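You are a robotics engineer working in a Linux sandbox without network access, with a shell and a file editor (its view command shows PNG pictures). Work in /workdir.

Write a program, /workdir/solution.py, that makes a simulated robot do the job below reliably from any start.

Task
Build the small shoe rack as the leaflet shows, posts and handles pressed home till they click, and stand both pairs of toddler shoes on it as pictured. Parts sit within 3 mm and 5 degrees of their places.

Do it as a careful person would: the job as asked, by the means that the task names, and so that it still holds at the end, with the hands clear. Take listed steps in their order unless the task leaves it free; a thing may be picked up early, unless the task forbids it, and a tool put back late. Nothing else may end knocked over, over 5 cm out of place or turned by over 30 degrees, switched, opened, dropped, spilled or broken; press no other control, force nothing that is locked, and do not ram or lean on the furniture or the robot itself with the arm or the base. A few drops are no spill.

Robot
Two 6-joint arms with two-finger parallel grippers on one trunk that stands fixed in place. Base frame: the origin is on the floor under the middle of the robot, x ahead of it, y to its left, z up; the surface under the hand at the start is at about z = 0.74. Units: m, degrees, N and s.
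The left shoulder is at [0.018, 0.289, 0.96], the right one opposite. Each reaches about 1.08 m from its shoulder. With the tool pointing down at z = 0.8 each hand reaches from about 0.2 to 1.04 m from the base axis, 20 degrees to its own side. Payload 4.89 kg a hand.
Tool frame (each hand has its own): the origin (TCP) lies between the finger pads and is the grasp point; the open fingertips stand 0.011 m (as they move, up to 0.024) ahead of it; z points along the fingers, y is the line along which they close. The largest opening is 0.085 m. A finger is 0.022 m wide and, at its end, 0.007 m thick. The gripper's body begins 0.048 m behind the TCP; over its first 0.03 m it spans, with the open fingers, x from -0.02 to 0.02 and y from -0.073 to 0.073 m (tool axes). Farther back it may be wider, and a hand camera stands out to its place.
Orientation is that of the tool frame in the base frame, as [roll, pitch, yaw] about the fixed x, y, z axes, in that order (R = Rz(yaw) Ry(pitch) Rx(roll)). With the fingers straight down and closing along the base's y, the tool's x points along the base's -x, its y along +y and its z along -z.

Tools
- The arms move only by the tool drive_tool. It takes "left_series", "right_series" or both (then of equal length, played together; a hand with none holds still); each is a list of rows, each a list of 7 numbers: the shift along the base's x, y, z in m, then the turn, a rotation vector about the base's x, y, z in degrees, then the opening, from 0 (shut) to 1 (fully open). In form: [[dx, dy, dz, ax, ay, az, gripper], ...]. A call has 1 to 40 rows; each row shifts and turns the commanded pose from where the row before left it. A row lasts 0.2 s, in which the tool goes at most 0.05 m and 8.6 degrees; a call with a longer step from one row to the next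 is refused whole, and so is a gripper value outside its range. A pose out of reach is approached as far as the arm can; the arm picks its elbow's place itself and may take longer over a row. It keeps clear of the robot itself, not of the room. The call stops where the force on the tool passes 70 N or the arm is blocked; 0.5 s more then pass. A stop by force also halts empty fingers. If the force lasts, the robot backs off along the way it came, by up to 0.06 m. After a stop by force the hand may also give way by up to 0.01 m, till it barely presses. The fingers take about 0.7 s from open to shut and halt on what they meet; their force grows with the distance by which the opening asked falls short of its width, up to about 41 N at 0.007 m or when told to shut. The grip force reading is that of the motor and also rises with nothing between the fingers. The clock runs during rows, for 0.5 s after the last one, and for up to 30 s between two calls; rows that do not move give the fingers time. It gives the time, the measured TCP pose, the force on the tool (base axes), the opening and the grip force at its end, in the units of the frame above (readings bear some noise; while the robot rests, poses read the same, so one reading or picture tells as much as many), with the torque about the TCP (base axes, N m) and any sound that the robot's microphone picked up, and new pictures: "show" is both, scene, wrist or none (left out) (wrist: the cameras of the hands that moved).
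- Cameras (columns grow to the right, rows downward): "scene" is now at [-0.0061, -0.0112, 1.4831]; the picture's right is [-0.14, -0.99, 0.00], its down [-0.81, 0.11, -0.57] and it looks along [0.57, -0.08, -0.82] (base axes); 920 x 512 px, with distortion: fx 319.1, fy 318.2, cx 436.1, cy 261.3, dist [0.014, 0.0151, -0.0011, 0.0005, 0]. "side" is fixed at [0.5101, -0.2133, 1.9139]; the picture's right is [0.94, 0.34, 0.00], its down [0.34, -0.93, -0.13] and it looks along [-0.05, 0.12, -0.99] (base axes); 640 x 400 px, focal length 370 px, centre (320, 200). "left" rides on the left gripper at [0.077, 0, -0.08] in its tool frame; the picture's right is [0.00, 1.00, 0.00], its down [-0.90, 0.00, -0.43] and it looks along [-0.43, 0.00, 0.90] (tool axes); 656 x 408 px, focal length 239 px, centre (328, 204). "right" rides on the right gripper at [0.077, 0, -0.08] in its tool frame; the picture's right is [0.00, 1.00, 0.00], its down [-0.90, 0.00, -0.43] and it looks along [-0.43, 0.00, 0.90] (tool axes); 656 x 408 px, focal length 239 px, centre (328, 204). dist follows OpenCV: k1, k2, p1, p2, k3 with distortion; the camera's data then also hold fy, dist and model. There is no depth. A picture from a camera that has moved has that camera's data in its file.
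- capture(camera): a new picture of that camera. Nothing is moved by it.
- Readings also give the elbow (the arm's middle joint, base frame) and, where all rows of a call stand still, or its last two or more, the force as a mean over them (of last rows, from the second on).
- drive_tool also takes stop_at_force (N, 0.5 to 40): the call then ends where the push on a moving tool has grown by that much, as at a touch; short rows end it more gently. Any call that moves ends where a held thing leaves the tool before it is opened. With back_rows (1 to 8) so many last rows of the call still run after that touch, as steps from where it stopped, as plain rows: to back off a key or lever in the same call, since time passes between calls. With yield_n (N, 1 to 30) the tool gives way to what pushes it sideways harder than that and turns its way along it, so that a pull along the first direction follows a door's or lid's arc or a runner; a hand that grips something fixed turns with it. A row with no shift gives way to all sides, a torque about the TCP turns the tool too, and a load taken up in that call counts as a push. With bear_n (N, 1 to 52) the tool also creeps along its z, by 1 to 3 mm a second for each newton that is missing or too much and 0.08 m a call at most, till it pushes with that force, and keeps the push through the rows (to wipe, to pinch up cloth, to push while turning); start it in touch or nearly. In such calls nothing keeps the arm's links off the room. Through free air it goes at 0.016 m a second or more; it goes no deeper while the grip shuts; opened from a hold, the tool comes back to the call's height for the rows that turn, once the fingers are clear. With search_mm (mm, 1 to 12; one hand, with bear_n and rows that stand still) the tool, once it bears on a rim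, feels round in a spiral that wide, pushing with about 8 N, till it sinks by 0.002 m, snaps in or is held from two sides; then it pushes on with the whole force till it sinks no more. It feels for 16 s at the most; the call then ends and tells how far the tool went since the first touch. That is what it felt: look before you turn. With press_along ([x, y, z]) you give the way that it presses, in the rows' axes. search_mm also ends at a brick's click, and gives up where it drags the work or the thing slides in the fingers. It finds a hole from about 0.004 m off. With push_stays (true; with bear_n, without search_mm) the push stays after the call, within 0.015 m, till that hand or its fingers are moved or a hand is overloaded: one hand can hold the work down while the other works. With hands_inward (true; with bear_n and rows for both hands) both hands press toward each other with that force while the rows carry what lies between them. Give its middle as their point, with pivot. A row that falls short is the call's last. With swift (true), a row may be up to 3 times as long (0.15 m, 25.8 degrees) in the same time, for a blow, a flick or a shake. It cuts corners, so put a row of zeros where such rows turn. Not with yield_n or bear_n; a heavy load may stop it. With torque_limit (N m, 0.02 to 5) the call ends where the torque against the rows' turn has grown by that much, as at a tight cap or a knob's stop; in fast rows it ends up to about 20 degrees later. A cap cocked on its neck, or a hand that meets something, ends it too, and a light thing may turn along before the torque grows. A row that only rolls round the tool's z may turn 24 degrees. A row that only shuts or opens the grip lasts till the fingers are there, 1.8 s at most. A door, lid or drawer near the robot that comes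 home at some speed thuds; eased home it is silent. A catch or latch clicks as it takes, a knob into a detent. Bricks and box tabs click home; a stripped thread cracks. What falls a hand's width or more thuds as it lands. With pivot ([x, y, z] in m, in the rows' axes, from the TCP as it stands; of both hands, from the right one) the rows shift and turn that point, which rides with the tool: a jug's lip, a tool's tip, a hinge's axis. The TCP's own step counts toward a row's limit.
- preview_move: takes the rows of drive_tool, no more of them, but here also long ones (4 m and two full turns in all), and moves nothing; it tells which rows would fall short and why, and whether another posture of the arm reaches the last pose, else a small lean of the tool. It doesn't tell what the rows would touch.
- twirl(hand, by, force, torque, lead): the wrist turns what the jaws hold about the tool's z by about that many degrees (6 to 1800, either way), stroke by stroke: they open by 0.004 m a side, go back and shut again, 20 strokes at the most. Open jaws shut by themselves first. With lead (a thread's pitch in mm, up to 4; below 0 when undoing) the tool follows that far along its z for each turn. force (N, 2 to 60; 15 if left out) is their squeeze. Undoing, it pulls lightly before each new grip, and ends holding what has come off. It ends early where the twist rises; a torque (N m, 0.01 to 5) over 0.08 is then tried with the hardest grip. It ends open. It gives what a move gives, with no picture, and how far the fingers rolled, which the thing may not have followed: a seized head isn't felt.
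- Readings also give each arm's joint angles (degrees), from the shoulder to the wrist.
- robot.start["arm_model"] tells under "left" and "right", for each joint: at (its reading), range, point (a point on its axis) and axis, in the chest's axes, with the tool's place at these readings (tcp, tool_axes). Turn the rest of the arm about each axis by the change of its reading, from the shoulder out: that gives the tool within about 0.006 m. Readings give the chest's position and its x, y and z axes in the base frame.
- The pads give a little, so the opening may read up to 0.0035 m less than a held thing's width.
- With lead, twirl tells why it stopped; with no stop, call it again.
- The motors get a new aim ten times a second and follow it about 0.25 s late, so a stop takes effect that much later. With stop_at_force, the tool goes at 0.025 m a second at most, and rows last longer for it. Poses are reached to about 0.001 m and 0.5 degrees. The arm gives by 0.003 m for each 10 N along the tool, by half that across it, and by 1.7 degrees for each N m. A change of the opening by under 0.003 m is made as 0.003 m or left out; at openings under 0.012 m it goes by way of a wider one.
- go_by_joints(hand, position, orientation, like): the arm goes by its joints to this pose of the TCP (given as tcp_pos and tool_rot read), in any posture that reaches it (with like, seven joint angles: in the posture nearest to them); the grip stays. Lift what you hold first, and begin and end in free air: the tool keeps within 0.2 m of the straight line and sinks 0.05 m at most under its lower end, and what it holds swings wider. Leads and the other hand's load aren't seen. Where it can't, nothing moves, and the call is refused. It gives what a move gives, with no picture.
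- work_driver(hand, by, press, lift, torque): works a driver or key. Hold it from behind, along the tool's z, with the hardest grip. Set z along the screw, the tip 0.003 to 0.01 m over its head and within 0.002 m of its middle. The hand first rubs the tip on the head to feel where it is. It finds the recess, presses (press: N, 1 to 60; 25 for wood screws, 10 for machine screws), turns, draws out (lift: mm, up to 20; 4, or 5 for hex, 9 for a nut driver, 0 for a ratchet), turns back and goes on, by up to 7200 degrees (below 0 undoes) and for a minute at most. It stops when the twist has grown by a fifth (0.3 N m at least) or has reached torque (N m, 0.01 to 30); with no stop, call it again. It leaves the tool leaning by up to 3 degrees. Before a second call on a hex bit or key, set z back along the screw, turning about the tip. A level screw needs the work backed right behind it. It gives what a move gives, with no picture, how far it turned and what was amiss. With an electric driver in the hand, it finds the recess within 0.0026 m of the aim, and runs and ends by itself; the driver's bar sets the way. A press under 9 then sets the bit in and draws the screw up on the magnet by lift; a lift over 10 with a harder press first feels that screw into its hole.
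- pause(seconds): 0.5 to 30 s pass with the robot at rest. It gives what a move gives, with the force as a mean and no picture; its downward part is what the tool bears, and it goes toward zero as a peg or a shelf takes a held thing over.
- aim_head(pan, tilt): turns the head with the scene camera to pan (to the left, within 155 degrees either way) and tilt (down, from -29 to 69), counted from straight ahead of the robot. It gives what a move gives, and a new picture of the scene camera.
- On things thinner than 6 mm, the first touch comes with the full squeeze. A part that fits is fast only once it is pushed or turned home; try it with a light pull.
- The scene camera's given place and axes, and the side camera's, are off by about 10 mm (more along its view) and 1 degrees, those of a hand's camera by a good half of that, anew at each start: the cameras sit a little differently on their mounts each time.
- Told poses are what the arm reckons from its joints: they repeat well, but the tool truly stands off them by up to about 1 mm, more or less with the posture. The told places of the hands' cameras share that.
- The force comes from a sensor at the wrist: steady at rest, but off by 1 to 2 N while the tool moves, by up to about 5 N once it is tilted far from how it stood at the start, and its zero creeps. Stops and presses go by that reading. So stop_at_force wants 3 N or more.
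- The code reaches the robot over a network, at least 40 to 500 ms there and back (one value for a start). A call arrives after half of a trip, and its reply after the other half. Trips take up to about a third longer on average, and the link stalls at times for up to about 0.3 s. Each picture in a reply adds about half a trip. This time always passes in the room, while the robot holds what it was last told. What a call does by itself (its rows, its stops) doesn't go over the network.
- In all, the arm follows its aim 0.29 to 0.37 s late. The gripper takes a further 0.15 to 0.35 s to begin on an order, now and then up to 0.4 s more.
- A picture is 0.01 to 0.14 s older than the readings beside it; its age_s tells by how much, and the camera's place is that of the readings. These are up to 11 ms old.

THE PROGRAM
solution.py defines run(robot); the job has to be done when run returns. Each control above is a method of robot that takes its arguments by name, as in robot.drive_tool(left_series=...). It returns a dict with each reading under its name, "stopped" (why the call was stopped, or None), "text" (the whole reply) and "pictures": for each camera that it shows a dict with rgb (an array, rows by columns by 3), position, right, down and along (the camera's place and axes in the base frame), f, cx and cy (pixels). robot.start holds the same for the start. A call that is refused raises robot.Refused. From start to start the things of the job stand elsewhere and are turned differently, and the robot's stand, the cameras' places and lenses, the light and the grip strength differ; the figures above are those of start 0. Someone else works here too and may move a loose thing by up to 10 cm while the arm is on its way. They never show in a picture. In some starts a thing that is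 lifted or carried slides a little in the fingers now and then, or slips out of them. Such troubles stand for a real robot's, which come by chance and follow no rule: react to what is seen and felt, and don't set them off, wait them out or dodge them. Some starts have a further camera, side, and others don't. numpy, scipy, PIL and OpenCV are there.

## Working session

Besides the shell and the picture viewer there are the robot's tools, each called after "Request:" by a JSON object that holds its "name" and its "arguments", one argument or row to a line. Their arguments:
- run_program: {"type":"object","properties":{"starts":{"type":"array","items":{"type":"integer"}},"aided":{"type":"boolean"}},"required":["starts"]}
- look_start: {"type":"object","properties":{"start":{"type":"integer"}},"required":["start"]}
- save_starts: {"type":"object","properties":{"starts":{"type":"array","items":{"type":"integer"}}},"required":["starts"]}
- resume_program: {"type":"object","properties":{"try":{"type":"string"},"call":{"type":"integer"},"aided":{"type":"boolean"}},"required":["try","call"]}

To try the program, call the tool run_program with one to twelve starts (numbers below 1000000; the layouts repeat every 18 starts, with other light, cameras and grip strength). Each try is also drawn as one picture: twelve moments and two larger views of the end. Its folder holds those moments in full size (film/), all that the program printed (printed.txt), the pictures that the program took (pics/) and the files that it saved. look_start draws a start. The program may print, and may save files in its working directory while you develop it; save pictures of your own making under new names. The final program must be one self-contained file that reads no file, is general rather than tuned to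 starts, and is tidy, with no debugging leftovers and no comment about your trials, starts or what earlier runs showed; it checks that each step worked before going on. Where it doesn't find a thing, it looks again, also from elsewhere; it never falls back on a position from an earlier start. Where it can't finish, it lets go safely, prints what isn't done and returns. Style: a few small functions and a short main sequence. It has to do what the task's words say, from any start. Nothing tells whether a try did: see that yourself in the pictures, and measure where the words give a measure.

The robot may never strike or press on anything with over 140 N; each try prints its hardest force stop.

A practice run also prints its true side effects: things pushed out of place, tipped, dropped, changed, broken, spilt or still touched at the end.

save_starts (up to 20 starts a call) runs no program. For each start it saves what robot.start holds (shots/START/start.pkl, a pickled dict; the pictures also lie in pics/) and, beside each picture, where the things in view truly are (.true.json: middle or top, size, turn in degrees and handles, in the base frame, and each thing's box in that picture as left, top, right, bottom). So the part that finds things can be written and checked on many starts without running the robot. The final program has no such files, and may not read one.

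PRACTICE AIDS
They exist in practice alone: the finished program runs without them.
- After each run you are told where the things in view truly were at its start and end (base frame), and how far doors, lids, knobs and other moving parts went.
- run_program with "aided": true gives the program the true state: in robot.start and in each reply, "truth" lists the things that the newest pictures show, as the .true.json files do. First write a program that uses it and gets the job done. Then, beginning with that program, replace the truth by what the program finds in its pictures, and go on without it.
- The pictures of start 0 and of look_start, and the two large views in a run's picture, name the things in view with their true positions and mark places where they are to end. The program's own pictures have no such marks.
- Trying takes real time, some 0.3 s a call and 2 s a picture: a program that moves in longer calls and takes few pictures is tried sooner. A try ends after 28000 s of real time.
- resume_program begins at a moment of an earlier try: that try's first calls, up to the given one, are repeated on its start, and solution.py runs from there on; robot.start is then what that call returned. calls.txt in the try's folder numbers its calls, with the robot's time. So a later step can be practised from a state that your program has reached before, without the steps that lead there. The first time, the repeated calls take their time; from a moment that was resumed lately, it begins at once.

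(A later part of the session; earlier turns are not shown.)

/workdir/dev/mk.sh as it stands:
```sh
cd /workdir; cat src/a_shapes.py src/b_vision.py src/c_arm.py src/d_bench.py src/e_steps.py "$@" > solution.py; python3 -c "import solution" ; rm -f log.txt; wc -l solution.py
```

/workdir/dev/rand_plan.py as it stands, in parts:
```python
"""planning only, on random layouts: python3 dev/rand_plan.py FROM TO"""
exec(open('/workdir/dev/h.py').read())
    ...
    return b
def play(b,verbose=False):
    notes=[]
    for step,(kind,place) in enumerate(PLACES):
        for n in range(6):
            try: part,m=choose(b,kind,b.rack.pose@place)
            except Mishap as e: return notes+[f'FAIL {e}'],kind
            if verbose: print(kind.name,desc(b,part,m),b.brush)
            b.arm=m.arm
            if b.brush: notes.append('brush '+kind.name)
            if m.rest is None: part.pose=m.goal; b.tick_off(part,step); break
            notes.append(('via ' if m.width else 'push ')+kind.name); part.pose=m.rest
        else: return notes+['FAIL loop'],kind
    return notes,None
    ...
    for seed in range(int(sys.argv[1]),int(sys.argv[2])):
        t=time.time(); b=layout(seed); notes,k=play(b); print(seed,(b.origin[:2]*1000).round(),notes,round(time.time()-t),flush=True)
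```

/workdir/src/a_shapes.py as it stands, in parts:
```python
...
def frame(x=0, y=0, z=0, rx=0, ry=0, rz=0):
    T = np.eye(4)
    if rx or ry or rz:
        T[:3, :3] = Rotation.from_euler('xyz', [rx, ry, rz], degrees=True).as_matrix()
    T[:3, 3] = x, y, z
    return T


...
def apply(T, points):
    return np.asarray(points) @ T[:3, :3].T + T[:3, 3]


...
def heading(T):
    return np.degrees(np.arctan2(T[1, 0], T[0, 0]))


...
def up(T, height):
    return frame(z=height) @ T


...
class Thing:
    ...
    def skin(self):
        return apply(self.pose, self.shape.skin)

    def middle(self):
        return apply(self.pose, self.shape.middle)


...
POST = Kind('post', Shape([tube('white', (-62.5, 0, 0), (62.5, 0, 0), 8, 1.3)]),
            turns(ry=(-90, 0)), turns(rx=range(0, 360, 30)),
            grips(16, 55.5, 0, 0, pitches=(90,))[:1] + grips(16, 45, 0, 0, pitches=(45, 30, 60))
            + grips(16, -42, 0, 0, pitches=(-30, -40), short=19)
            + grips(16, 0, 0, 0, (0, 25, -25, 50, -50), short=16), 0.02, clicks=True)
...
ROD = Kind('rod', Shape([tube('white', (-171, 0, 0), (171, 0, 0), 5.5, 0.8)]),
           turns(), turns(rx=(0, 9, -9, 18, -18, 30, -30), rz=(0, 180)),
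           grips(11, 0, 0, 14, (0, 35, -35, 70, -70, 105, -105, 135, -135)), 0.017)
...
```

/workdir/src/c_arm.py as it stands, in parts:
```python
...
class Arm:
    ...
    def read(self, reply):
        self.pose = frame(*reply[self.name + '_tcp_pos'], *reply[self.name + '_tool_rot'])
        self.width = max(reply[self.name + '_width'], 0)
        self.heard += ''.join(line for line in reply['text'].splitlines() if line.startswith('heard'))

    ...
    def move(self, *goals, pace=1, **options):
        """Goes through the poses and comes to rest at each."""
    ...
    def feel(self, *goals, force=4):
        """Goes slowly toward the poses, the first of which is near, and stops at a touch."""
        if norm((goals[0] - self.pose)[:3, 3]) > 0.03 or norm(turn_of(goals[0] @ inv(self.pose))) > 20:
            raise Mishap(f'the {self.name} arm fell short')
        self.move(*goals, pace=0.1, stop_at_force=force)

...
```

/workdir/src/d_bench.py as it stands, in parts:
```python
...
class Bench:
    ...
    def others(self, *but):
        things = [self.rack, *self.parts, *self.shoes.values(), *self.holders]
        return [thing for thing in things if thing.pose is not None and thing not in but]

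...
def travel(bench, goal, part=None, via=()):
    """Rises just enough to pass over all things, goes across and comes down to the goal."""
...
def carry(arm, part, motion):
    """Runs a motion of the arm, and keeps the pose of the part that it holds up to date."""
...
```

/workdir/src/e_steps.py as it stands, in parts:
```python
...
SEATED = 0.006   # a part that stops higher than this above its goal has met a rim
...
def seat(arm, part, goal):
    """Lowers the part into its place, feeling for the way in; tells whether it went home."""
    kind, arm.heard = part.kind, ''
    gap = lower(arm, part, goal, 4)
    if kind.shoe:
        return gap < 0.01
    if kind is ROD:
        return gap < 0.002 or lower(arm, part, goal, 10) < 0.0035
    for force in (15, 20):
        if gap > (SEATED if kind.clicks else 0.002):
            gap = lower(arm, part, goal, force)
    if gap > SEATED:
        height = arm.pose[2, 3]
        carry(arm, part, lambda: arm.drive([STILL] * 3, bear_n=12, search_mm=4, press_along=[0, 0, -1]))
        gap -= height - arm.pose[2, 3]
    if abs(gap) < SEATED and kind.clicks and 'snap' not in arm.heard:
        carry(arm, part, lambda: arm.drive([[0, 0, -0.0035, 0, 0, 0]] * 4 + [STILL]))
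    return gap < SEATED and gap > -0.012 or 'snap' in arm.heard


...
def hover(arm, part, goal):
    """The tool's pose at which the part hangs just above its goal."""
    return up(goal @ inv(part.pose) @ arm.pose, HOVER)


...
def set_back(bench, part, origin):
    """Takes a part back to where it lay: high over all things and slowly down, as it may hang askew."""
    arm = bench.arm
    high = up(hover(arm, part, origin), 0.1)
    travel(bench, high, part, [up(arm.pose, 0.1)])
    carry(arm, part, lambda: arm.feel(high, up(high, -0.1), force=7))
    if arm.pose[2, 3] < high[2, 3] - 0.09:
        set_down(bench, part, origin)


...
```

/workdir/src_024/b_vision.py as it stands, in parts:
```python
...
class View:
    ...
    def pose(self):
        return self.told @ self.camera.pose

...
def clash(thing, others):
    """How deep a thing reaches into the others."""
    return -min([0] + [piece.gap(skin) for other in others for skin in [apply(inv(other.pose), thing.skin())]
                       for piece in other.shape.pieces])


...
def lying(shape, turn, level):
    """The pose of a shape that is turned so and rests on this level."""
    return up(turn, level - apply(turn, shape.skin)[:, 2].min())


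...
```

```bash
cd /workdir; cat > dev/ed.py <<'E'
def edit(p,*pairs):
    p='/workdir/'+p; s=open(p).read()
    for a,b in zip(pairs[::2],pairs[1::2]):
        assert s.count(a)==1,(p,a,s.count(a)); s=s.replace(a,b)
    open(p,'w').write(s)
E
python3 - <<'E'
exec(open('/workdir/dev/ed.py').read())
edit('src/e_steps.py',
"    if abs(gap) < SEATED and kind.clicks and 'snap' not in arm.heard:","    entered = -2 * SEATED < gap < SEATED\n    if entered and kind.clicks and 'snap' not in arm.heard:",
"    return gap < SEATED and gap > -0.012 or 'snap' in arm.heard","    return entered or 'snap' in arm.heard",
'''    high = up(hover(arm, part, origin), 0.1)
    travel(bench, high, part, [up(arm.pose, 0.1)])
    carry(arm, part, lambda: arm.feel(high, up(high, -0.1), force=7))
    if arm.pose[2, 3] < high[2, 3] - 0.09:
''','''    low = hover(arm, part, origin)
    travel(bench, up(low, 0.1), part, [up(arm.pose, 0.1)])
    carry(arm, part, lambda: arm.move(low, pace=0.1, stop_at_force=7))
    if arm.pose[2, 3] < low[2, 3] + 0.01:
''')
edit('dev/rand_plan.py',"def play(b,verbose=False):\n    notes=[]\n","""def topple(b,p,r):
    old,c=p.pose,p.middle(); rest=p.kind.rests[r.integers(1,len(p.kind.rests))] if len(p.kind.rests)>1 else frame()
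    for _ in range(300):
        a,d=r.uniform(0,2*np.pi),r.uniform(0,.08); yaw=r.uniform(0,360) if p.kind is POST else heading(old)+r.normal(0,25)
        T=lying(p.shape,frame(rz=yaw)@rest,b.origin[2]); T[:2,3]+=c[:2]+d*np.array([np.cos(a),np.sin(a)])-apply(T,p.shape.middle)[:2]; p.pose=T
        if clash(p,b.others(p))==0 and p.skin()[:,0].min()>b.origin[0]-.31: return True
    p.pose=old
def play(b,verbose=False,r=None):
    notes=[]
""","        for n in range(6):\n","        drop=r is not None and kind is not ROD and r.random()<.3\n        for n in range(7):\n",
"            if verbose:","            if drop and m.width:\n                drop=False\n                if topple(b,part,r): notes.append('DROP '+kind.name); continue\n            if verbose:",
"notes,k=play(b);","notes,k=play(b,r=np.random.default_rng(seed) if len(sys.argv)>3 else None);")
E
sh dev/mk.sh dev/log.py; export OMP_NUM_THREADS=1; (python3 dev/mock.py 7 .15 .02 1 > /tmp/m0 2>&1 & python3 dev/mock.py 15 .15 .02 2 > /tmp/m13 2>&1; wait); grep -v "^    " /tmp/m0 /tmp/m13 | cut -c1-200
```

```text
1467 solution.py
/tmp/m0:post: it slipped out; looking again
/tmp/m0:end rail: the end rail has moved; looking again
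/tmp/m0:end rail: it slipped out; looking again
/tmp/m0:[]
/tmp/m0:placed 17 of 17; sim 607 real 173
/tmp/m13:rod: the rod has moved; looking again
/tmp/m13:[]
/tmp/m13:placed 17 of 17; sim 513 real 118
```

```bash
cd /workdir; cp -r src src_025; export OMP_NUM_THREADS=1; nohup python3 dev/rand_plan.py 1000 1060 drop > /tmp/rp1 2>&1 &
```

```text
(no output)
```

Request:
{"name": "run_program", "arguments": {
  "starts": [84,85,86,87,88,89,90,91,92,93,94,95]
}}

```text
start 84: the program ran to its end; ended at 756 s after 287 calls; force stops 0; side effects: none; picture: runs/025_start84/film.png
truly, at the start (base frame, m): bottom tier middle [0.641, 0.041, 0.767], turned -90.0 degrees; end rail middle [0.441, 0.132, 0.773], turned -72.0 degrees; end rail middle [0.456, 0.223, 0.773], turned -90.0 degrees; shelf rod middle [0.552, -0.211, 0.763], turned 0.0 degrees; shelf rod middle [0.552, -0.253, 0.763], turned 0.0 degrees; shelf rod middle [0.552, -0.295, 0.763], turned 0.0 degrees; shelf rod middle [0.552, -0.337, 0.763], turned 0.0 degrees; shelf rod middle [0.552, -0.379, 0.763], turned 0.0 degrees; left pink toddler shoe middle [0.641, 0.315, 0.783], turned 4.0 degrees; right pink toddler shoe middle [0.438, 0.496, 0.783], turned 68.0 degrees; left teal toddler shoe middle [0.634, 0.517, 0.779], turned 99.0 degrees; right teal toddler shoe middle [0.416, 0.33, 0.783], turned 179.0 degrees; rack post middle [0.415, 0.076, 0.812], turned -90.0 degrees; rack post middle [0.487, 0.076, 0.812], turned -90.0 degrees; rack post middle [0.415, 0.004, 0.812], turned -90.0 degrees; rack post middle [0.487, 0.004, 0.812], turned -90.0 degrees
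truly, at the end (base frame, m): bottom tier middle [0.642, 0.04, 0.767], turned -90.0 degrees; end rail middle [0.643, -0.125, 0.89], turned -90.0 degrees; end rail middle [0.642, 0.205, 0.89], turned 90.0 degrees; shelf rod middle [0.702, 0.041, 0.898], turned -90.0 degrees; shelf rod middle [0.672, 0.041, 0.898], turned -90.0 degrees; shelf rod middle [0.643, 0.041, 0.898], turned -90.0 degrees; shelf rod middle [0.613, 0.04, 0.898], turned -90.0 degrees; shelf rod middle [0.582, 0.041, 0.898], turned -90.0 degrees; left pink toddler shoe middle [0.644, 0.148, 0.937], turned 0.0 degrees; right pink toddler shoe middle [0.644, 0.081, 0.937], turned 0.0 degrees; left teal toddler shoe middle [0.646, -0.002, 0.937], turned 0.0 degrees; right teal toddler shoe middle [0.643, -0.068, 0.937], turned 1.0 degrees; rack post middle [0.581, 0.205, 0.824], turned -87.0 degrees; rack post middle [0.701, 0.206, 0.824], turned -88.0 degrees; rack post middle [0.583, -0.125, 0.824], turned -87.0 degrees; rack post middle [0.703, -0.124, 0.824], turned -88.0 degrees
right pink shoe: the right pink shoe is no longer where it was; looking again

start 85: the program ran to its end; ended at 634 s after 262 calls; force stops 0; side effects: none; picture: runs/025_start85/film.png
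truly, at the start (base frame, m): bottom tier middle [0.544, -0.087, 0.767], turned -89.0 degrees; end rail middle [0.366, -0.005, 0.773], turned 94.0 degrees; end rail middle [0.357, 0.094, 0.773], turned -89.0 degrees; shelf rod middle [0.456, -0.339, 0.763], turned 1.0 degrees; shelf rod middle [0.457, -0.381, 0.763], turned 1.0 degrees; shelf rod middle [0.457, -0.422, 0.763], turned 1.0 degrees; shelf rod middle [0.458, -0.464, 0.763], turned 1.0 degrees; shelf rod middle [0.458, -0.506, 0.763], turned 1.0 degrees; left pink toddler shoe middle [0.424, 0.389, 0.778], turned -180.0 degrees; right pink toddler shoe middle [0.365, 0.287, 0.783], turned -5.0 degrees; left teal toddler shoe middle [0.515, 0.237, 0.783], turned 117.0 degrees; right teal toddler shoe middle [0.348, 0.18, 0.783], turned 161.0 degrees; rack post middle [0.317, -0.053, 0.812], turned -89.0 degrees; rack post middle [0.389, -0.052, 0.812], turned -89.0 degrees; rack post middle [0.318, -0.125, 0.812], turned -89.0 degrees; rack post middle [0.39, -0.124, 0.812], turned -89.0 degrees
truly, at the end (base frame, m): bottom tier middle [0.544, -0.086, 0.767], turned -90.0 degrees; end rail middle [0.546, -0.251, 0.89], turned -90.0 degrees; end rail middle [0.543, 0.079, 0.89], turned 90.0 degrees; shelf rod middle [0.605, -0.085, 0.899], turned -90.0 degrees; shelf rod middle [0.575, -0.085, 0.898], turned -90.0 degrees; shelf rod middle [0.545, -0.085, 0.898], turned -90.0 degrees; shelf rod middle [0.515, -0.086, 0.898], turned -90.0 degrees; shelf rod middle [0.485, -0.086, 0.898], turned -90.0 degrees; left pink toddler shoe middle [0.546, 0.021, 0.937], turned 0.0 degrees; right pink toddler shoe middle [0.546, -0.045, 0.937], turned 1.0 degrees; left teal toddler shoe middle [0.548,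 -0.128, 0.937], turned -1.0 degrees; right teal toddler shoe middle [0.547, -0.194, 0.937], turned 1.0 degrees; rack post middle [0.483, 0.078, 0.824], turned -90.0 degrees; rack post middle [0.603, 0.079, 0.824], turned -89.0 degrees; rack post middle [0.486, -0.252, 0.824], turned -88.0 degrees; rack post middle [0.606, -0.251, 0.824], turned -92.0 degrees

start 86: the program ran to its end; ended at 736 s after 286 calls; force stops 0; side effects: none; picture: runs/025_start86/film.png
truly, at the start (base frame, m): bottom tier middle [0.635, 0.003, 0.767], turned -90.0 degrees; end rail middle [0.449, 0.117, 0.773], turned -90.0 degrees; end rail middle [0.448, 0.185, 0.773], turned -90.0 degrees; shelf rod middle [0.546, -0.248, 0.763], turned 0.0 degrees; shelf rod middle [0.547, -0.29, 0.763], turned 0.0 degrees; shelf rod middle [0.547, -0.332, 0.763], turned 0.0 degrees; shelf rod middle [0.547, -0.374, 0.763], turned 0.0 degrees; shelf rod middle [0.548, -0.416, 0.763], turned 0.0 degrees; left pink toddler shoe middle [0.633, 0.278, 0.783], turned 4.0 degrees; right pink toddler shoe middle [0.464, 0.462, 0.782], turned 74.0 degrees; left teal toddler shoe middle [0.6, 0.412, 0.783], turned 86.0 degrees; right teal toddler shoe middle [0.424, 0.294, 0.783], turned 134.0 degrees; rack post middle [0.408, 0.038, 0.812], turned -90.0 degrees; rack post middle [0.48, 0.038, 0.812], turned -90.0 degrees; rack post middle [0.409, -0.034, 0.812], turned -90.0 degrees; rack post middle [0.481, -0.034, 0.812], turned -90.0 degrees
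truly, at the end (base frame, m): bottom tier middle [0.635, 0.003, 0.767], turned -90.0 degrees; end rail middle [0.636, -0.162, 0.89], turned -90.0 degrees; end rail middle [0.634, 0.168, 0.89], turned 91.0 degrees; shelf rod middle [0.695, 0.003, 0.898], turned -90.0 degrees; shelf rod middle [0.665, 0.003, 0.898], turned -90.0 degrees; shelf rod middle [0.636, 0.002, 0.898], turned -90.0 degrees; shelf rod middle [0.605, 0.003, 0.898], turned -90.0 degrees; shelf rod middle [0.575, 0.003, 0.898], turned -90.0 degrees; left pink toddler shoe middle [0.637, 0.111, 0.937], turned 0.0 degrees; right pink toddler shoe middle [0.638, 0.045, 0.937], turned 3.0 degrees; left teal toddler shoe middle [0.638, -0.038, 0.937], turned -1.0 degrees; right teal toddler shoe middle [0.638, -0.104, 0.937], turned 1.0 degrees; rack post middle [0.573, 0.168, 0.824], turned -89.0 degrees; rack post middle [0.693, 0.169, 0.824], turned -90.0 degrees; rack post middle [0.576, -0.162, 0.824], turned -90.0 degrees; rack post middle [0.696, -0.161, 0.824], turned -94.0 degrees
right pink shoe: the right pink shoe is no longer where it was; looking again

start 87: the program ran to its end; ended at 707 s after 282 calls; force stops 0; side effects: none; picture: runs/025_start87/film.png
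truly, at the start (base frame, m): bottom tier middle [0.739, 0.05, 0.767], turned -89.0 degrees; end rail middle [0.553, 0.163, 0.773], turned -89.0 degrees; end rail middle [0.552, 0.231, 0.773], turned -89.0 degrees; shelf rod middle [0.652, -0.202, 0.763], turned 1.0 degrees; shelf rod middle [0.653, -0.244, 0.763], turned 1.0 degrees; shelf rod middle [0.653, -0.286, 0.763], turned 1.0 degrees; shelf rod middle [0.654, -0.328, 0.763], turned 1.0 degrees; shelf rod middle [0.654, -0.37, 0.763], turned 1.0 degrees; left pink toddler shoe middle [0.736, 0.325, 0.783], turned 5.0 degrees; right pink toddler shoe middle [0.493, 0.48, 0.783], turned 35.0 degrees; left teal toddler shoe middle [0.771, 0.516, 0.78], turned 88.0 degrees; right teal toddler shoe middle [0.56, 0.324, 0.783], turned 8.0 degrees; rack post middle [0.513, 0.084, 0.812], turned -89.0 degrees; rack post middle [0.585, 0.085, 0.812], turned -89.0 degrees; rack post middle [0.513, 0.012, 0.812], turned -89.0 degrees; rack post middle [0.585, 0.013, 0.812], turned -89.0 degrees
truly, at the end (base frame, m): bottom tier middle [0.739, 0.05, 0.767], turned -89.0 degrees; end rail middle [0.742, -0.115, 0.89], turned -89.0 degrees; end rail middle [0.738, 0.216, 0.89], turned 91.0 degrees; shelf rod middle [0.8, 0.051, 0.898], turned -89.0 degrees; shelf rod middle [0.77, 0.051, 0.898], turned -89.0 degrees; shelf rod middle [0.74, 0.052, 0.898], turned -89.0 degrees; shelf rod middle [0.709, 0.049, 0.898], turned -89.0 degrees; shelf rod middle [0.68, 0.051, 0.899], turned -89.0 degrees; left pink toddler shoe middle [0.74, 0.157, 0.937], turned 0.0 degrees; right pink toddler shoe middle [0.741, 0.092, 0.937], turned 1.0 degrees; left teal toddler shoe middle [0.743, 0.009, 0.937], turned 0.0 degrees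; right teal toddler shoe middle [0.743, -0.057, 0.937], turned 1.0 degrees; rack post middle [0.677, 0.215, 0.824], turned -87.0 degrees; rack post middle [0.797, 0.216, 0.824], turned -86.0 degrees; rack post middle [0.681, -0.115, 0.824], turned -88.0 degrees; rack post middle [0.801, -0.114, 0.824], turned -85.0 degrees

start 88: the program ran to its end; ended at 705 s after 282 calls; force stops 0; side effects: none; picture: runs/025_start88/film.png
truly, at the start (base frame, m): bottom tier middle [0.685, 0.037, 0.767], turned -89.0 degrees; end rail middle [0.484, 0.162, 0.773], turned 90.0 degrees; end rail middle [0.498, 0.217, 0.773], turned -89.0 degrees; shelf rod middle [0.599, -0.216, 0.763], turned 1.0 degrees; shelf rod middle [0.599, -0.258, 0.763], turned 1.0 degrees; shelf rod middle [0.6, -0.3, 0.763], turned 1.0 degrees; shelf rod middle [0.6, -0.342, 0.763], turned 1.0 degrees; shelf rod middle [0.601, -0.384, 0.763], turned 1.0 degrees; left pink toddler shoe middle [0.682, 0.311, 0.783], turned 5.0 degrees; right pink toddler shoe middle [0.479, 0.461, 0.783], turned -110.0 degrees; left teal toddler shoe middle [0.665, 0.461, 0.783], turned -24.0 degrees; right teal toddler shoe middle [0.507, 0.31, 0.783], turned 8.0 degrees; rack post middle [0.459, 0.07, 0.812], turned -89.0 degrees; rack post middle [0.531, 0.071, 0.812], turned -89.0 degrees; rack post middle [0.46, -0.002, 0.812], turned -89.0 degrees; rack post middle [0.532, -0.001, 0.812], turned -89.0 degrees
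truly, at the end (base frame, m): bottom tier middle [0.685, 0.037, 0.767], turned -89.0 degrees; end rail middle [0.688, -0.128, 0.89], turned -89.0 degrees; end rail middle [0.684, 0.202, 0.89], turned 91.0 degrees; shelf rod middle [0.746, 0.039, 0.898], turned -89.0 degrees; shelf rod middle [0.716, 0.036, 0.898], turned -89.0 degrees; shelf rod middle [0.686, 0.036, 0.898], turned -89.0 degrees; shelf rod middle [0.656, 0.037, 0.898], turned -89.0 degrees; shelf rod middle [0.626, 0.035, 0.898], turned -89.0 degrees; left pink toddler shoe middle [0.688, 0.144, 0.937], turned 0.0 degrees; right pink toddler shoe middle [0.688, 0.078, 0.937], turned 2.0 degrees; left teal toddler shoe middle [0.689, -0.004, 0.937], turned 0.0 degrees; right teal toddler shoe middle [0.69, -0.071, 0.937], turned 1.0 degrees; rack post middle [0.623, 0.201, 0.824], turned -89.0 degrees; rack post middle [0.743, 0.202, 0.824], turned -87.0 degrees; rack post middle [0.628, -0.129, 0.824], turned -89.0 degrees; rack post middle [0.748, -0.128, 0.824], turned -88.0 degrees
handle: the handle has moved; looking again

start 89: the program ran to its end; ended at 688 s after 275 calls; force stops 0; side effects: none; picture: runs/025_start89/film.png
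truly, at the start (base frame, m): bottom tier middle [0.587, 0.098, 0.767], turned -91.0 degrees; end rail middle [0.323, 0.124, 0.773], turned -179.0 degrees; end rail middle [0.405, 0.284, 0.773], turned -91.0 degrees; shelf rod middle [0.493, -0.151, 0.763], turned -1.0 degrees; shelf rod middle [0.492, -0.193, 0.763], turned -1.0 degrees; shelf rod middle [0.491, -0.235, 0.763], turned -1.0 degrees; shelf rod middle [0.49, -0.277, 0.763], turned -1.0 degrees; shelf rod middle [0.49, -0.319, 0.763], turned -1.0 degrees; left pink toddler shoe middle [0.61, 0.378, 0.783], turned -5.0 degrees; right pink toddler shoe middle [0.422, 0.568, 0.78], turned 90.0 degrees; left teal toddler shoe middle [0.621, 0.489, 0.783], turned 143.0 degrees; right teal toddler shoe middle [0.417, 0.377, 0.783], turned 6.0 degrees; rack post middle [0.362, 0.138, 0.812], turned -91.0 degrees; rack post middle [0.434, 0.137, 0.812], turned -91.0 degrees; rack post middle [0.36, 0.066, 0.812], turned -91.0 degrees; rack post middle [0.432, 0.065, 0.812], turned -91.0 degrees
truly, at the end (base frame, m): bottom tier middle [0.587, 0.098, 0.767], turned -91.0 degrees; end rail middle [0.585, -0.067, 0.89], turned -91.0 degrees; end rail middle [0.591, 0.263, 0.89], turned 89.0 degrees; shelf rod middle [0.648, 0.096, 0.898], turned 89.0 degrees; shelf rod middle [0.618, 0.097, 0.898], turned 89.0 degrees; shelf rod middle [0.588, 0.097, 0.898], turned 89.0 degrees; shelf rod middle [0.558, 0.098, 0.898], turned 89.0 degrees; shelf rod middle [0.527, 0.099, 0.898], turned 89.0 degrees; left pink toddler shoe middle [0.592, 0.205, 0.937], turned -2.0 degrees; right pink toddler shoe middle [0.59, 0.14, 0.937], turned -1.0 degrees; left teal toddler shoe middle [0.589, 0.057, 0.937], turned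 -3.0 degrees; right teal toddler shoe middle [0.588, -0.009, 0.937], turned -1.0 degrees; rack post middle [0.53, 0.264, 0.824], turned -90.0 degrees; rack post middle [0.65, 0.262, 0.824], turned -90.0 degrees; rack post middle [0.524, -0.066, 0.824], turned -93.0 degrees; rack post middle [0.644, -0.068, 0.824], turned -95.0 degrees

start 90: the program ran to its end; ended at 778 s after 309 calls; force stops 0; side effects: none; picture: runs/025_start90/film.png
truly, at the start (base frame, m): bottom tier middle [0.638, -0.065, 0.767], turned -90.0 degrees; end rail middle [0.46, 0.021, 0.773], turned 100.0 degrees; end rail middle [0.453, 0.118, 0.773], turned -90.0 degrees; shelf rod middle [0.548, -0.316, 0.763], turned 0.0 degrees; shelf rod middle [0.548, -0.358, 0.763], turned 0.0 degrees; shelf rod middle [0.548, -0.4, 0.763], turned 0.0 degrees; shelf rod middle [0.548, -0.442, 0.763], turned 0.0 degrees; shelf rod middle [0.548, -0.484, 0.763], turned 0.0 degrees; left pink toddler shoe middle [0.638, 0.21, 0.783], turned 4.0 degrees; right pink toddler shoe middle [0.434, 0.355, 0.783], turned 170.0 degrees; left teal toddler shoe middle [0.657, 0.396, 0.781], turned 30.0 degrees; right teal toddler shoe middle [0.404, 0.202, 0.783], turned 21.0 degrees; rack post middle [0.412, -0.029, 0.812], turned -90.0 degrees; rack post middle [0.484, -0.029, 0.812], turned -90.0 degrees; rack post middle [0.412, -0.101, 0.812], turned -90.0 degrees; rack post middle [0.484, -0.101, 0.812], turned -90.0 degrees
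truly, at the end (base frame, m): bottom tier middle [0.639, -0.065, 0.767], turned -90.0 degrees; end rail middle [0.639, -0.23, 0.89], turned -90.0 degrees; end rail middle [0.639, 0.1, 0.89], turned 90.0 degrees; shelf rod middle [0.699, -0.065, 0.898], turned 90.0 degrees; shelf rod middle [0.669, -0.065, 0.898], turned 90.0 degrees; shelf rod middle [0.64, -0.066, 0.898], turned 90.0 degrees; shelf rod middle [0.609, -0.063, 0.898], turned 90.0 degrees; shelf rod middle [0.58, -0.066, 0.898], turned 90.0 degrees; left pink toddler shoe middle [0.641, 0.043, 0.937], turned -1.0 degrees; right pink toddler shoe middle [0.642, -0.023, 0.937], turned 0.0 degrees; left teal toddler shoe middle [0.641, -0.105, 0.937], turned 1.0 degrees; right teal toddler shoe middle [0.641, -0.171, 0.937], turned 1.0 degrees; rack post middle [0.579, 0.1, 0.824], turned -84.0 degrees; rack post middle [0.699, 0.1, 0.824], turned -84.0 degrees; rack post middle [0.579, -0.23, 0.824], turned -92.0 degrees; rack post middle [0.699, -0.23, 0.824], turned -93.0 degrees
handle: the handle is not where it was let go; looking again

start 91: the program ran to its end; ended at 647 s after 269 calls; force stops 0; side effects: none; picture: runs/025_start91/film.png
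truly, at the start (base frame, m): bottom tier middle [0.715, -0.055, 0.767], turned -91.0 degrees; end rail middle [0.503, 0.1, 0.773], turned -90.0 degrees; end rail middle [0.503, 0.168, 0.773], turned -90.0 degrees; shelf rod middle [0.598, -0.266, 0.763], turned 0.0 degrees; shelf rod middle [0.598, -0.308, 0.763], turned 0.0 degrees; shelf rod middle [0.598, -0.35, 0.763], turned 0.0 degrees; shelf rod middle [0.598, -0.392, 0.763], turned 0.0 degrees; shelf rod middle [0.598, -0.434, 0.763], turned 0.0 degrees; left pink toddler shoe middle [0.688, 0.26, 0.783], turned 4.0 degrees; right pink toddler shoe middle [0.466, 0.35, 0.783], turned 8.0 degrees; left teal toddler shoe middle [0.702, 0.446, 0.781], turned 14.0 degrees; right teal toddler shoe middle [0.513, 0.261, 0.783], turned 7.0 degrees; rack post middle [0.462, 0.021, 0.812], turned -90.0 degrees; rack post middle [0.534, 0.021, 0.812], turned -90.0 degrees; rack post middle [0.462, -0.051, 0.812], turned -90.0 degrees; rack post middle [0.534, -0.051, 0.812], turned -90.0 degrees
truly, at the end (base frame, m): bottom tier middle [0.715, -0.055, 0.767], turned -91.0 degrees; end rail middle [0.712, -0.219, 0.89], turned -91.0 degrees; end rail middle [0.72, 0.111, 0.89], turned 89.0 degrees; shelf rod middle [0.776, -0.056, 0.898], turned 89.0 degrees; shelf rod middle [0.746, -0.055, 0.898], turned 89.0 degrees; shelf rod middle [0.716, -0.054, 0.898], turned 89.0 degrees; shelf rod middle [0.686, -0.052, 0.898], turned 89.0 degrees; shelf rod middle [0.656, -0.052, 0.898], turned 89.0 degrees; left pink toddler shoe middle [0.721, 0.053, 0.937], turned -3.0 degrees; right pink toddler shoe middle [0.72, -0.013, 0.937], turned -2.0 degrees; left teal toddler shoe middle [0.717, -0.094, 0.937], turned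 0.0 degrees; right teal toddler shoe middle [0.716, -0.162, 0.937], turned -2.0 degrees; rack post middle [0.651, -0.218, 0.824], turned -93.0 degrees; rack post middle [0.78, 0.109, 0.824], turned -94.0 degrees; rack post middle [0.771, -0.221, 0.824], turned -91.0 degrees; rack post middle [0.66, 0.112, 0.824], turned -93.0 degrees

start 92: the program ran to its end; ended at 647 s after 281 calls; force stops 0; side effects: none; picture: runs/025_start92/film.png
truly, at the start (base frame, m): bottom tier middle [0.588, -0.065, 0.767], turned -90.0 degrees; end rail middle [0.403, 0.05, 0.773], turned -90.0 degrees; end rail middle [0.403, 0.118, 0.773], turned -90.0 degrees; shelf rod middle [0.498, -0.316, 0.763], turned 0.0 degrees; shelf rod middle [0.498, -0.358, 0.763], turned 0.0 degrees; shelf rod middle [0.498, -0.4, 0.763], turned 0.0 degrees; shelf rod middle [0.498, -0.442, 0.763], turned 0.0 degrees; shelf rod middle [0.498, -0.484, 0.763], turned 0.0 degrees; left pink toddler shoe middle [0.588, 0.21, 0.783], turned 4.0 degrees; right pink toddler shoe middle [0.424, 0.341, 0.783], turned -80.0 degrees; left teal toddler shoe middle [0.624, 0.406, 0.78], turned -100.0 degrees; right teal toddler shoe middle [0.405, 0.22, 0.783], turned 7.0 degrees; rack post middle [0.362, -0.029, 0.812], turned -90.0 degrees; rack post middle [0.434, -0.029, 0.812], turned -90.0 degrees; rack post middle [0.362, -0.101, 0.812], turned -90.0 degrees; rack post middle [0.434, -0.101, 0.812], turned -90.0 degrees
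truly, at the end (base frame, m): bottom tier middle [0.589, -0.065, 0.767], turned -90.0 degrees; end rail middle [0.589, -0.23, 0.89], turned -90.0 degrees; end rail middle [0.589, 0.101, 0.89], turned 90.0 degrees; shelf rod middle [0.649, -0.066, 0.899], turned 90.0 degrees; shelf rod middle [0.619, -0.066, 0.898], turned 90.0 degrees; shelf rod middle [0.589, -0.066, 0.898], turned 90.0 degrees; shelf rod middle [0.559, -0.065, 0.898], turned 90.0 degrees; shelf rod middle [0.529, -0.065, 0.898], turned 90.0 degrees; left pink toddler shoe middle [0.592, 0.044, 0.937], turned -1.0 degrees; right pink toddler shoe middle [0.592, -0.023, 0.937], turned 1.0 degrees; left teal toddler shoe middle [0.592, -0.107, 0.937], turned -1.0 degrees; right teal toddler shoe middle [0.591, -0.173, 0.937], turned 1.0 degrees; rack post middle [0.529, 0.101, 0.824], turned -87.0 degrees; rack post middle [0.649, 0.1, 0.824], turned -86.0 degrees; rack post middle [0.528, -0.23, 0.824], turned -91.0 degrees; rack post middle [0.648, -0.23, 0.824], turned -90.0 degrees

start 93: the program ran to its end; ended at 692 s after 297 calls; force stops 0; side effects: none; picture: runs/025_start93/film.png
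truly, at the start (base frame, m): bottom tier middle [0.638, -0.065, 0.767], turned -90.0 degrees; end rail middle [0.453, 0.05, 0.773], turned -90.0 degrees; end rail middle [0.437, 0.118, 0.773], turned -114.0 degrees; shelf rod middle [0.548, -0.316, 0.763], turned 0.0 degrees; shelf rod middle [0.548, -0.358, 0.763], turned 0.0 degrees; shelf rod middle [0.548, -0.4, 0.763], turned 0.0 degrees; shelf rod middle [0.548, -0.442, 0.763], turned 0.0 degrees; shelf rod middle [0.548, -0.484, 0.763], turned 0.0 degrees; left pink toddler shoe middle [0.638, 0.21, 0.783], turned 4.0 degrees; right pink toddler shoe middle [0.416, 0.329, 0.783], turned 155.0 degrees; left teal toddler shoe middle [0.602, 0.412, 0.778], turned -20.0 degrees; right teal toddler shoe middle [0.416, 0.212, 0.783], turned -174.0 degrees; rack post middle [0.412, -0.029, 0.812], turned -90.0 degrees; rack post middle [0.484, -0.029, 0.812], turned -90.0 degrees; rack post middle [0.412, -0.101, 0.812], turned -90.0 degrees; rack post middle [0.484, -0.101, 0.812], turned -90.0 degrees
truly, at the end (base frame, m): bottom tier middle [0.639, -0.065, 0.767], turned -90.0 degrees; end rail middle [0.64, -0.23, 0.89], turned -90.0 degrees; end rail middle [0.64, 0.1, 0.89], turned 90.0 degrees; shelf rod middle [0.7, -0.064, 0.898], turned -90.0 degrees; shelf rod middle [0.67, -0.064, 0.898], turned -90.0 degrees; shelf rod middle [0.64, -0.064, 0.898], turned -90.0 degrees; shelf rod middle [0.61, -0.064, 0.898], turned -90.0 degrees; shelf rod middle [0.58, -0.064, 0.898], turned -90.0 degrees; left pink toddler shoe middle [0.643, 0.043, 0.937], turned 0.0 degrees; right pink toddler shoe middle [0.643, -0.023, 0.937], turned 0.0 degrees; left teal toddler shoe middle [0.642, -0.106, 0.937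], turned -1.0 degrees; right teal toddler shoe middle [0.642, -0.172, 0.937], turned 1.0 degrees; rack post middle [0.579, 0.1, 0.824], turned -89.0 degrees; rack post middle [0.699, 0.1, 0.824], turned -90.0 degrees; rack post middle [0.579, -0.23, 0.824], turned -89.0 degrees; rack post middle [0.699, -0.23, 0.824], turned -89.0 degrees
left pink shoe: the left pink shoe has moved; looking again

start 94: the program ran to its end; ended at 683 s after 280 calls; force stops 0; side effects: none; picture: runs/025_start94/film.png
truly, at the start (base frame, m): bottom tier middle [0.588, 0.035, 0.767], turned -90.0 degrees; end rail middle [0.365, 0.156, 0.773], turned -76.0 degrees; end rail middle [0.418, 0.235, 0.773], turned -99.0 degrees; shelf rod middle [0.498, -0.216, 0.763], turned 0.0 degrees; shelf rod middle [0.498, -0.258, 0.763], turned 0.0 degrees; shelf rod middle [0.498, -0.3, 0.763], turned 0.0 degrees; shelf rod middle [0.498, -0.342, 0.763], turned 0.0 degrees; shelf rod middle [0.498, -0.384, 0.763], turned 0.0 degrees; left pink toddler shoe middle [0.588, 0.31, 0.783], turned 4.0 degrees; right pink toddler shoe middle [0.419, 0.463, 0.783], turned 131.0 degrees; left teal toddler shoe middle [0.618, 0.442, 0.783], turned -132.0 degrees; right teal toddler shoe middle [0.405, 0.317, 0.783], turned 174.0 degrees; rack post middle [0.362, 0.071, 0.812], turned -90.0 degrees; rack post middle [0.434, 0.071, 0.812], turned -90.0 degrees; rack post middle [0.362, -0.001, 0.812], turned -90.0 degrees; rack post middle [0.434, -0.001, 0.812], turned -90.0 degrees
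truly, at the end (base frame, m): bottom tier middle [0.588, 0.035, 0.767], turned -90.0 degrees; end rail middle [0.589, -0.13, 0.89], turned -90.0 degrees; end rail middle [0.589, 0.2, 0.89], turned 90.0 degrees; shelf rod middle [0.649, 0.035, 0.898], turned 90.0 degrees; shelf rod middle [0.619, 0.035, 0.898], turned 90.0 degrees; shelf rod middle [0.589, 0.035, 0.898], turned 90.0 degrees; shelf rod middle [0.559, 0.036, 0.898], turned 90.0 degrees; shelf rod middle [0.529, 0.035, 0.899], turned 90.0 degrees; left pink toddler shoe middle [0.591, 0.142, 0.937], turned -1.0 degrees; right pink toddler shoe middle [0.592, 0.077, 0.937], turned 0.0 degrees; left teal toddler shoe middle [0.591, -0.006, 0.937], turned -1.0 degrees; right teal toddler shoe middle [0.591, -0.072, 0.937], turned 1.0 degrees; rack post middle [0.528, 0.2, 0.824], turned -87.0 degrees; rack post middle [0.648, 0.2, 0.824], turned -91.0 degrees; rack post middle [0.528, -0.13, 0.824], turned -93.0 degrees; rack post middle [0.648, -0.13, 0.824], turned -93.0 degrees

start 95: the program ran to its end; ended at 654 s after 267 calls; force stops 0; side effects: none; picture: runs/025_start95/film.png
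truly, at the start (base frame, m): bottom tier middle [0.692, -0.009, 0.767], turned -91.0 degrees; end rail middle [0.469, 0.12, 0.773], turned -91.0 degrees; end rail middle [0.51, 0.177, 0.773], turned -91.0 degrees; shelf rod middle [0.597, -0.259, 0.763], turned -1.0 degrees; shelf rod middle [0.597, -0.301, 0.763], turned -1.0 degrees; shelf rod middle [0.596, -0.343, 0.763], turned -1.0 degrees; shelf rod middle [0.595, -0.385, 0.763], turned -1.0 degrees; shelf rod middle [0.595, -0.427, 0.763], turned -1.0 degrees; left pink toddler shoe middle [0.697, 0.265, 0.783], turned 3.0 degrees; right pink toddler shoe middle [0.494, 0.411, 0.783], turned -87.0 degrees; left teal toddler shoe middle [0.742, 0.418, 0.783], turned 22.0 degrees; right teal toddler shoe middle [0.522, 0.269, 0.783], turned 6.0 degrees; rack post middle [0.466, 0.031, 0.812], turned -91.0 degrees; rack post middle [0.538, 0.029, 0.812], turned -91.0 degrees; rack post middle [0.465, -0.041, 0.812], turned -91.0 degrees; rack post middle [0.537, -0.043, 0.812], turned -91.0 degrees
truly, at the end (base frame, m): bottom tier middle [0.692, -0.009, 0.767], turned -91.0 degrees; end rail middle [0.69, -0.174, 0.89], turned -91.0 degrees; end rail middle [0.695, 0.156, 0.89], turned 89.0 degrees; shelf rod middle [0.753, -0.011, 0.898], turned 89.0 degrees; shelf rod middle [0.723, -0.011, 0.898], turned 89.0 degrees; shelf rod middle [0.693, -0.011, 0.898], turned 89.0 degrees; shelf rod middle [0.663, -0.007, 0.898], turned 89.0 degrees; shelf rod middle [0.633, -0.008, 0.898], turned 89.0 degrees; left pink toddler shoe middle [0.696, 0.097, 0.937], turned -2.0 degrees; right pink toddler shoe middle [0.695, 0.032, 0.937], turned -1.0 degrees; left teal toddler shoe middle [0.695, -0.05,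 0.937], turned -2.0 degrees; right teal toddler shoe middle [0.693, -0.116, 0.937], turned 0.0 degrees; rack post middle [0.635, 0.157, 0.824], turned -87.0 degrees; rack post middle [0.755, 0.155, 0.824], turned -91.0 degrees; rack post middle [0.63, -0.173, 0.824], turned -95.0 degrees; rack post middle [0.75, -0.175, 0.824], turned -95.0 degrees
```

```bash
cd /workdir; ls; cat /tmp/rp1 | tail -20; grep -c FAIL /tmp/rp1; wc -l src/*.py solution.py; ls runs 2>/dev/null | tail; ps aux | grep -c rand_plan
```

```text
dev
pics
runs
shots
solution.py
src
src_012
src_013
src_015
src_019
src_024
src_025
start0
v
1005 [548.  95.] ['DROP post', 'via post', 'DROP end rail', 'FAIL no end rail is within grasp'] 199
1006 [604.  26.] ['DROP post', 'via post', 'DROP end rail', 'via end rail', 'via end rail', 'DROP handle', 'via handle', 'via handle', 'DROP right pink shoe', 'via right pink shoe', 'DROP left teal shoe', 'via left teal shoe'] 110
1007 [546.  71.] ['DROP post', 'via handle', 'DROP left pink shoe', 'via left pink shoe'] 70
1008 [567.  71.] ['DROP post', 'DROP post', 'brush post', 'push post', 'brush post', 'via post', 'via handle', 'via handle', 'DROP right teal shoe', 'via right teal shoe'] 140
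1009 [542. -31.] ['DROP post', 'DROP post', 'via post', 'via post', 'DROP right pink shoe', 'via right pink shoe', 'DROP left teal shoe', 'via left teal shoe'] 139
1010 [551.  13.] ['DROP post', 'DROP handle', 'via handle'] 93
1011 [593.  18.] ['DROP post', 'via post', 'DROP post', 'DROP handle', 'via handle', 'DROP left teal shoe', 'via left teal shoe', 'DROP right teal shoe', 'via right teal shoe'] 96
1012 [597.  64.] ['DROP post', 'DROP handle', 'via handle', 'DROP right pink shoe', 'via right pink shoe'] 66
1013 [705. -83.] ['DROP post', 'DROP end rail', 'via end rail', 'DROP handle', 'DROP handle', 'via handle', 'DROP right teal shoe', 'via right teal shoe'] 74
1014 [626.  23.] ['DROP end rail', 'via end rail', 'DROP right teal shoe', 'via right teal shoe'] 62
1015 [609.  27.] ['DROP post', 'via post', 'DROP end rail', 'via end rail'] 156
1016 [580.  -7.] ['DROP post', 'via post', 'DROP handle', 'via handle'] 110
1017 [732.  72.] ['DROP end rail', 'DROP end rail', 'via end rail', 'via handle', 'DROP left teal shoe', 'via left teal shoe', 'DROP right teal shoe', 'via right teal shoe'] 79
1018 [661.  -4.] ['DROP handle', 'via handle', 'push handle', 'via handle'] 69
1019 [578. -17.] ['DROP post', 'DROP post', 'DROP post', 'DROP handle', 'via handle', 'DROP handle', 'via handle'] 65
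1020 [657. -40.] ['DROP post', 'DROP post', 'via post', 'DROP handle', 'via handle'] 69
1021 [612. -83.] ['DROP post', 'DROP post', 'via post', 'DROP end rail', 'via end rail', 'DROP left pink shoe', 'via left pink shoe'] 67
1022 [530.  93.] ['DROP post', 'DROP post', 'via handle', 'DROP left teal shoe', 'via left teal shoe'] 68
1023 [605.  90.] ['DROP end rail', 'via end rail', 'DROP handle', 'via handle', 'DROP right pink shoe', 'via right pink shoe', 'DROP right teal shoe', 'via right teal shoe'] 70
1024 [601. -46.] ['DROP post', 'DROP post', 'DROP handle', 'via handle', 'DROP left pink shoe', 'via left pink shoe', 'DROP left teal shoe', 'via left teal shoe'] 71
1
   263 src/a_shapes.py
   282 src/b_vision.py
   128 src/c_arm.py
   474 src/d_bench.py
   252 src/e_steps.py
  1467 solution.py
  2866 total
025_start86
025_start87
025_start88
025_start89
025_start90
025_start91
025_start92
025_start93
025_start94
025_start95
2
```

```bash
cd /workdir; cat /tmp/rp1 | head -6 | cut -c1-200; ps aux | grep rand_plan | head -3; for s in 84 85 86 87 88 89 90 91 92 93 94 95; do echo "== $s snaps $(grep -c -i 'snap' runs/025_start$s/log.txt) $(grep -E -c 'would meet|out of reach|limit at|blocked|leant' runs/025_start$s/log.txt)"; grep MISHAP runs/025_start$s/log.txt | cut -c1-160; done
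```

```text
1000 [645.  27.] ['DROP post', 'via post', 'via handle', 'DROP handle', 'via handle', 'DROP right teal shoe', 'via right teal shoe'] 76
1001 [665. -97.] ['DROP post', 'DROP post', 'via post', 'DROP right pink shoe', 'via right pink shoe'] 48
1002 [614. -25.] ['DROP handle', 'via handle', 'DROP left pink shoe', 'via left pink shoe', 'DROP right pink shoe', 'via right pink shoe', 'DROP left teal shoe', 'via left teal shoe', 'DROP right teal
1003 [571. -46.] ['DROP post', 'via post', 'DROP end rail', 'DROP end rail', 'via end rail', 'push handle', 'DROP left teal shoe', 'via left teal shoe'] 141
1004 [530. -73.] ['DROP post', 'DROP post', 'DROP right teal shoe', 'via right teal shoe'] 240
1005 [548.  95.] ['DROP post', 'via post', 'DROP end rail', 'FAIL no end rail is within grasp'] 199
agent    12176  0.0  0.0   4320  2628 ?        S    13:29   0:00 grep rand_plan
== 84 snaps 12 0
[220 t586] MISHAP the right pink shoe is no longer where it was
== 85 snaps 12 0
== 86 snaps 12 0
[219 t570] MISHAP the right pink shoe is no longer where it was
== 87 snaps 12 0
== 88 snaps 12 0
[178 t464] MISHAP the handle has moved
== 89 snaps 12 0
== 90 snaps 12 0
[215 t554] MISHAP the handle is not where it was let go
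== 91 snaps 12 0
== 92 snaps 12 0
== 93 snaps 12 0
[220 t507] MISHAP the left pink shoe has moved
== 94 snaps 12 0
== 95 snaps 12 0
```

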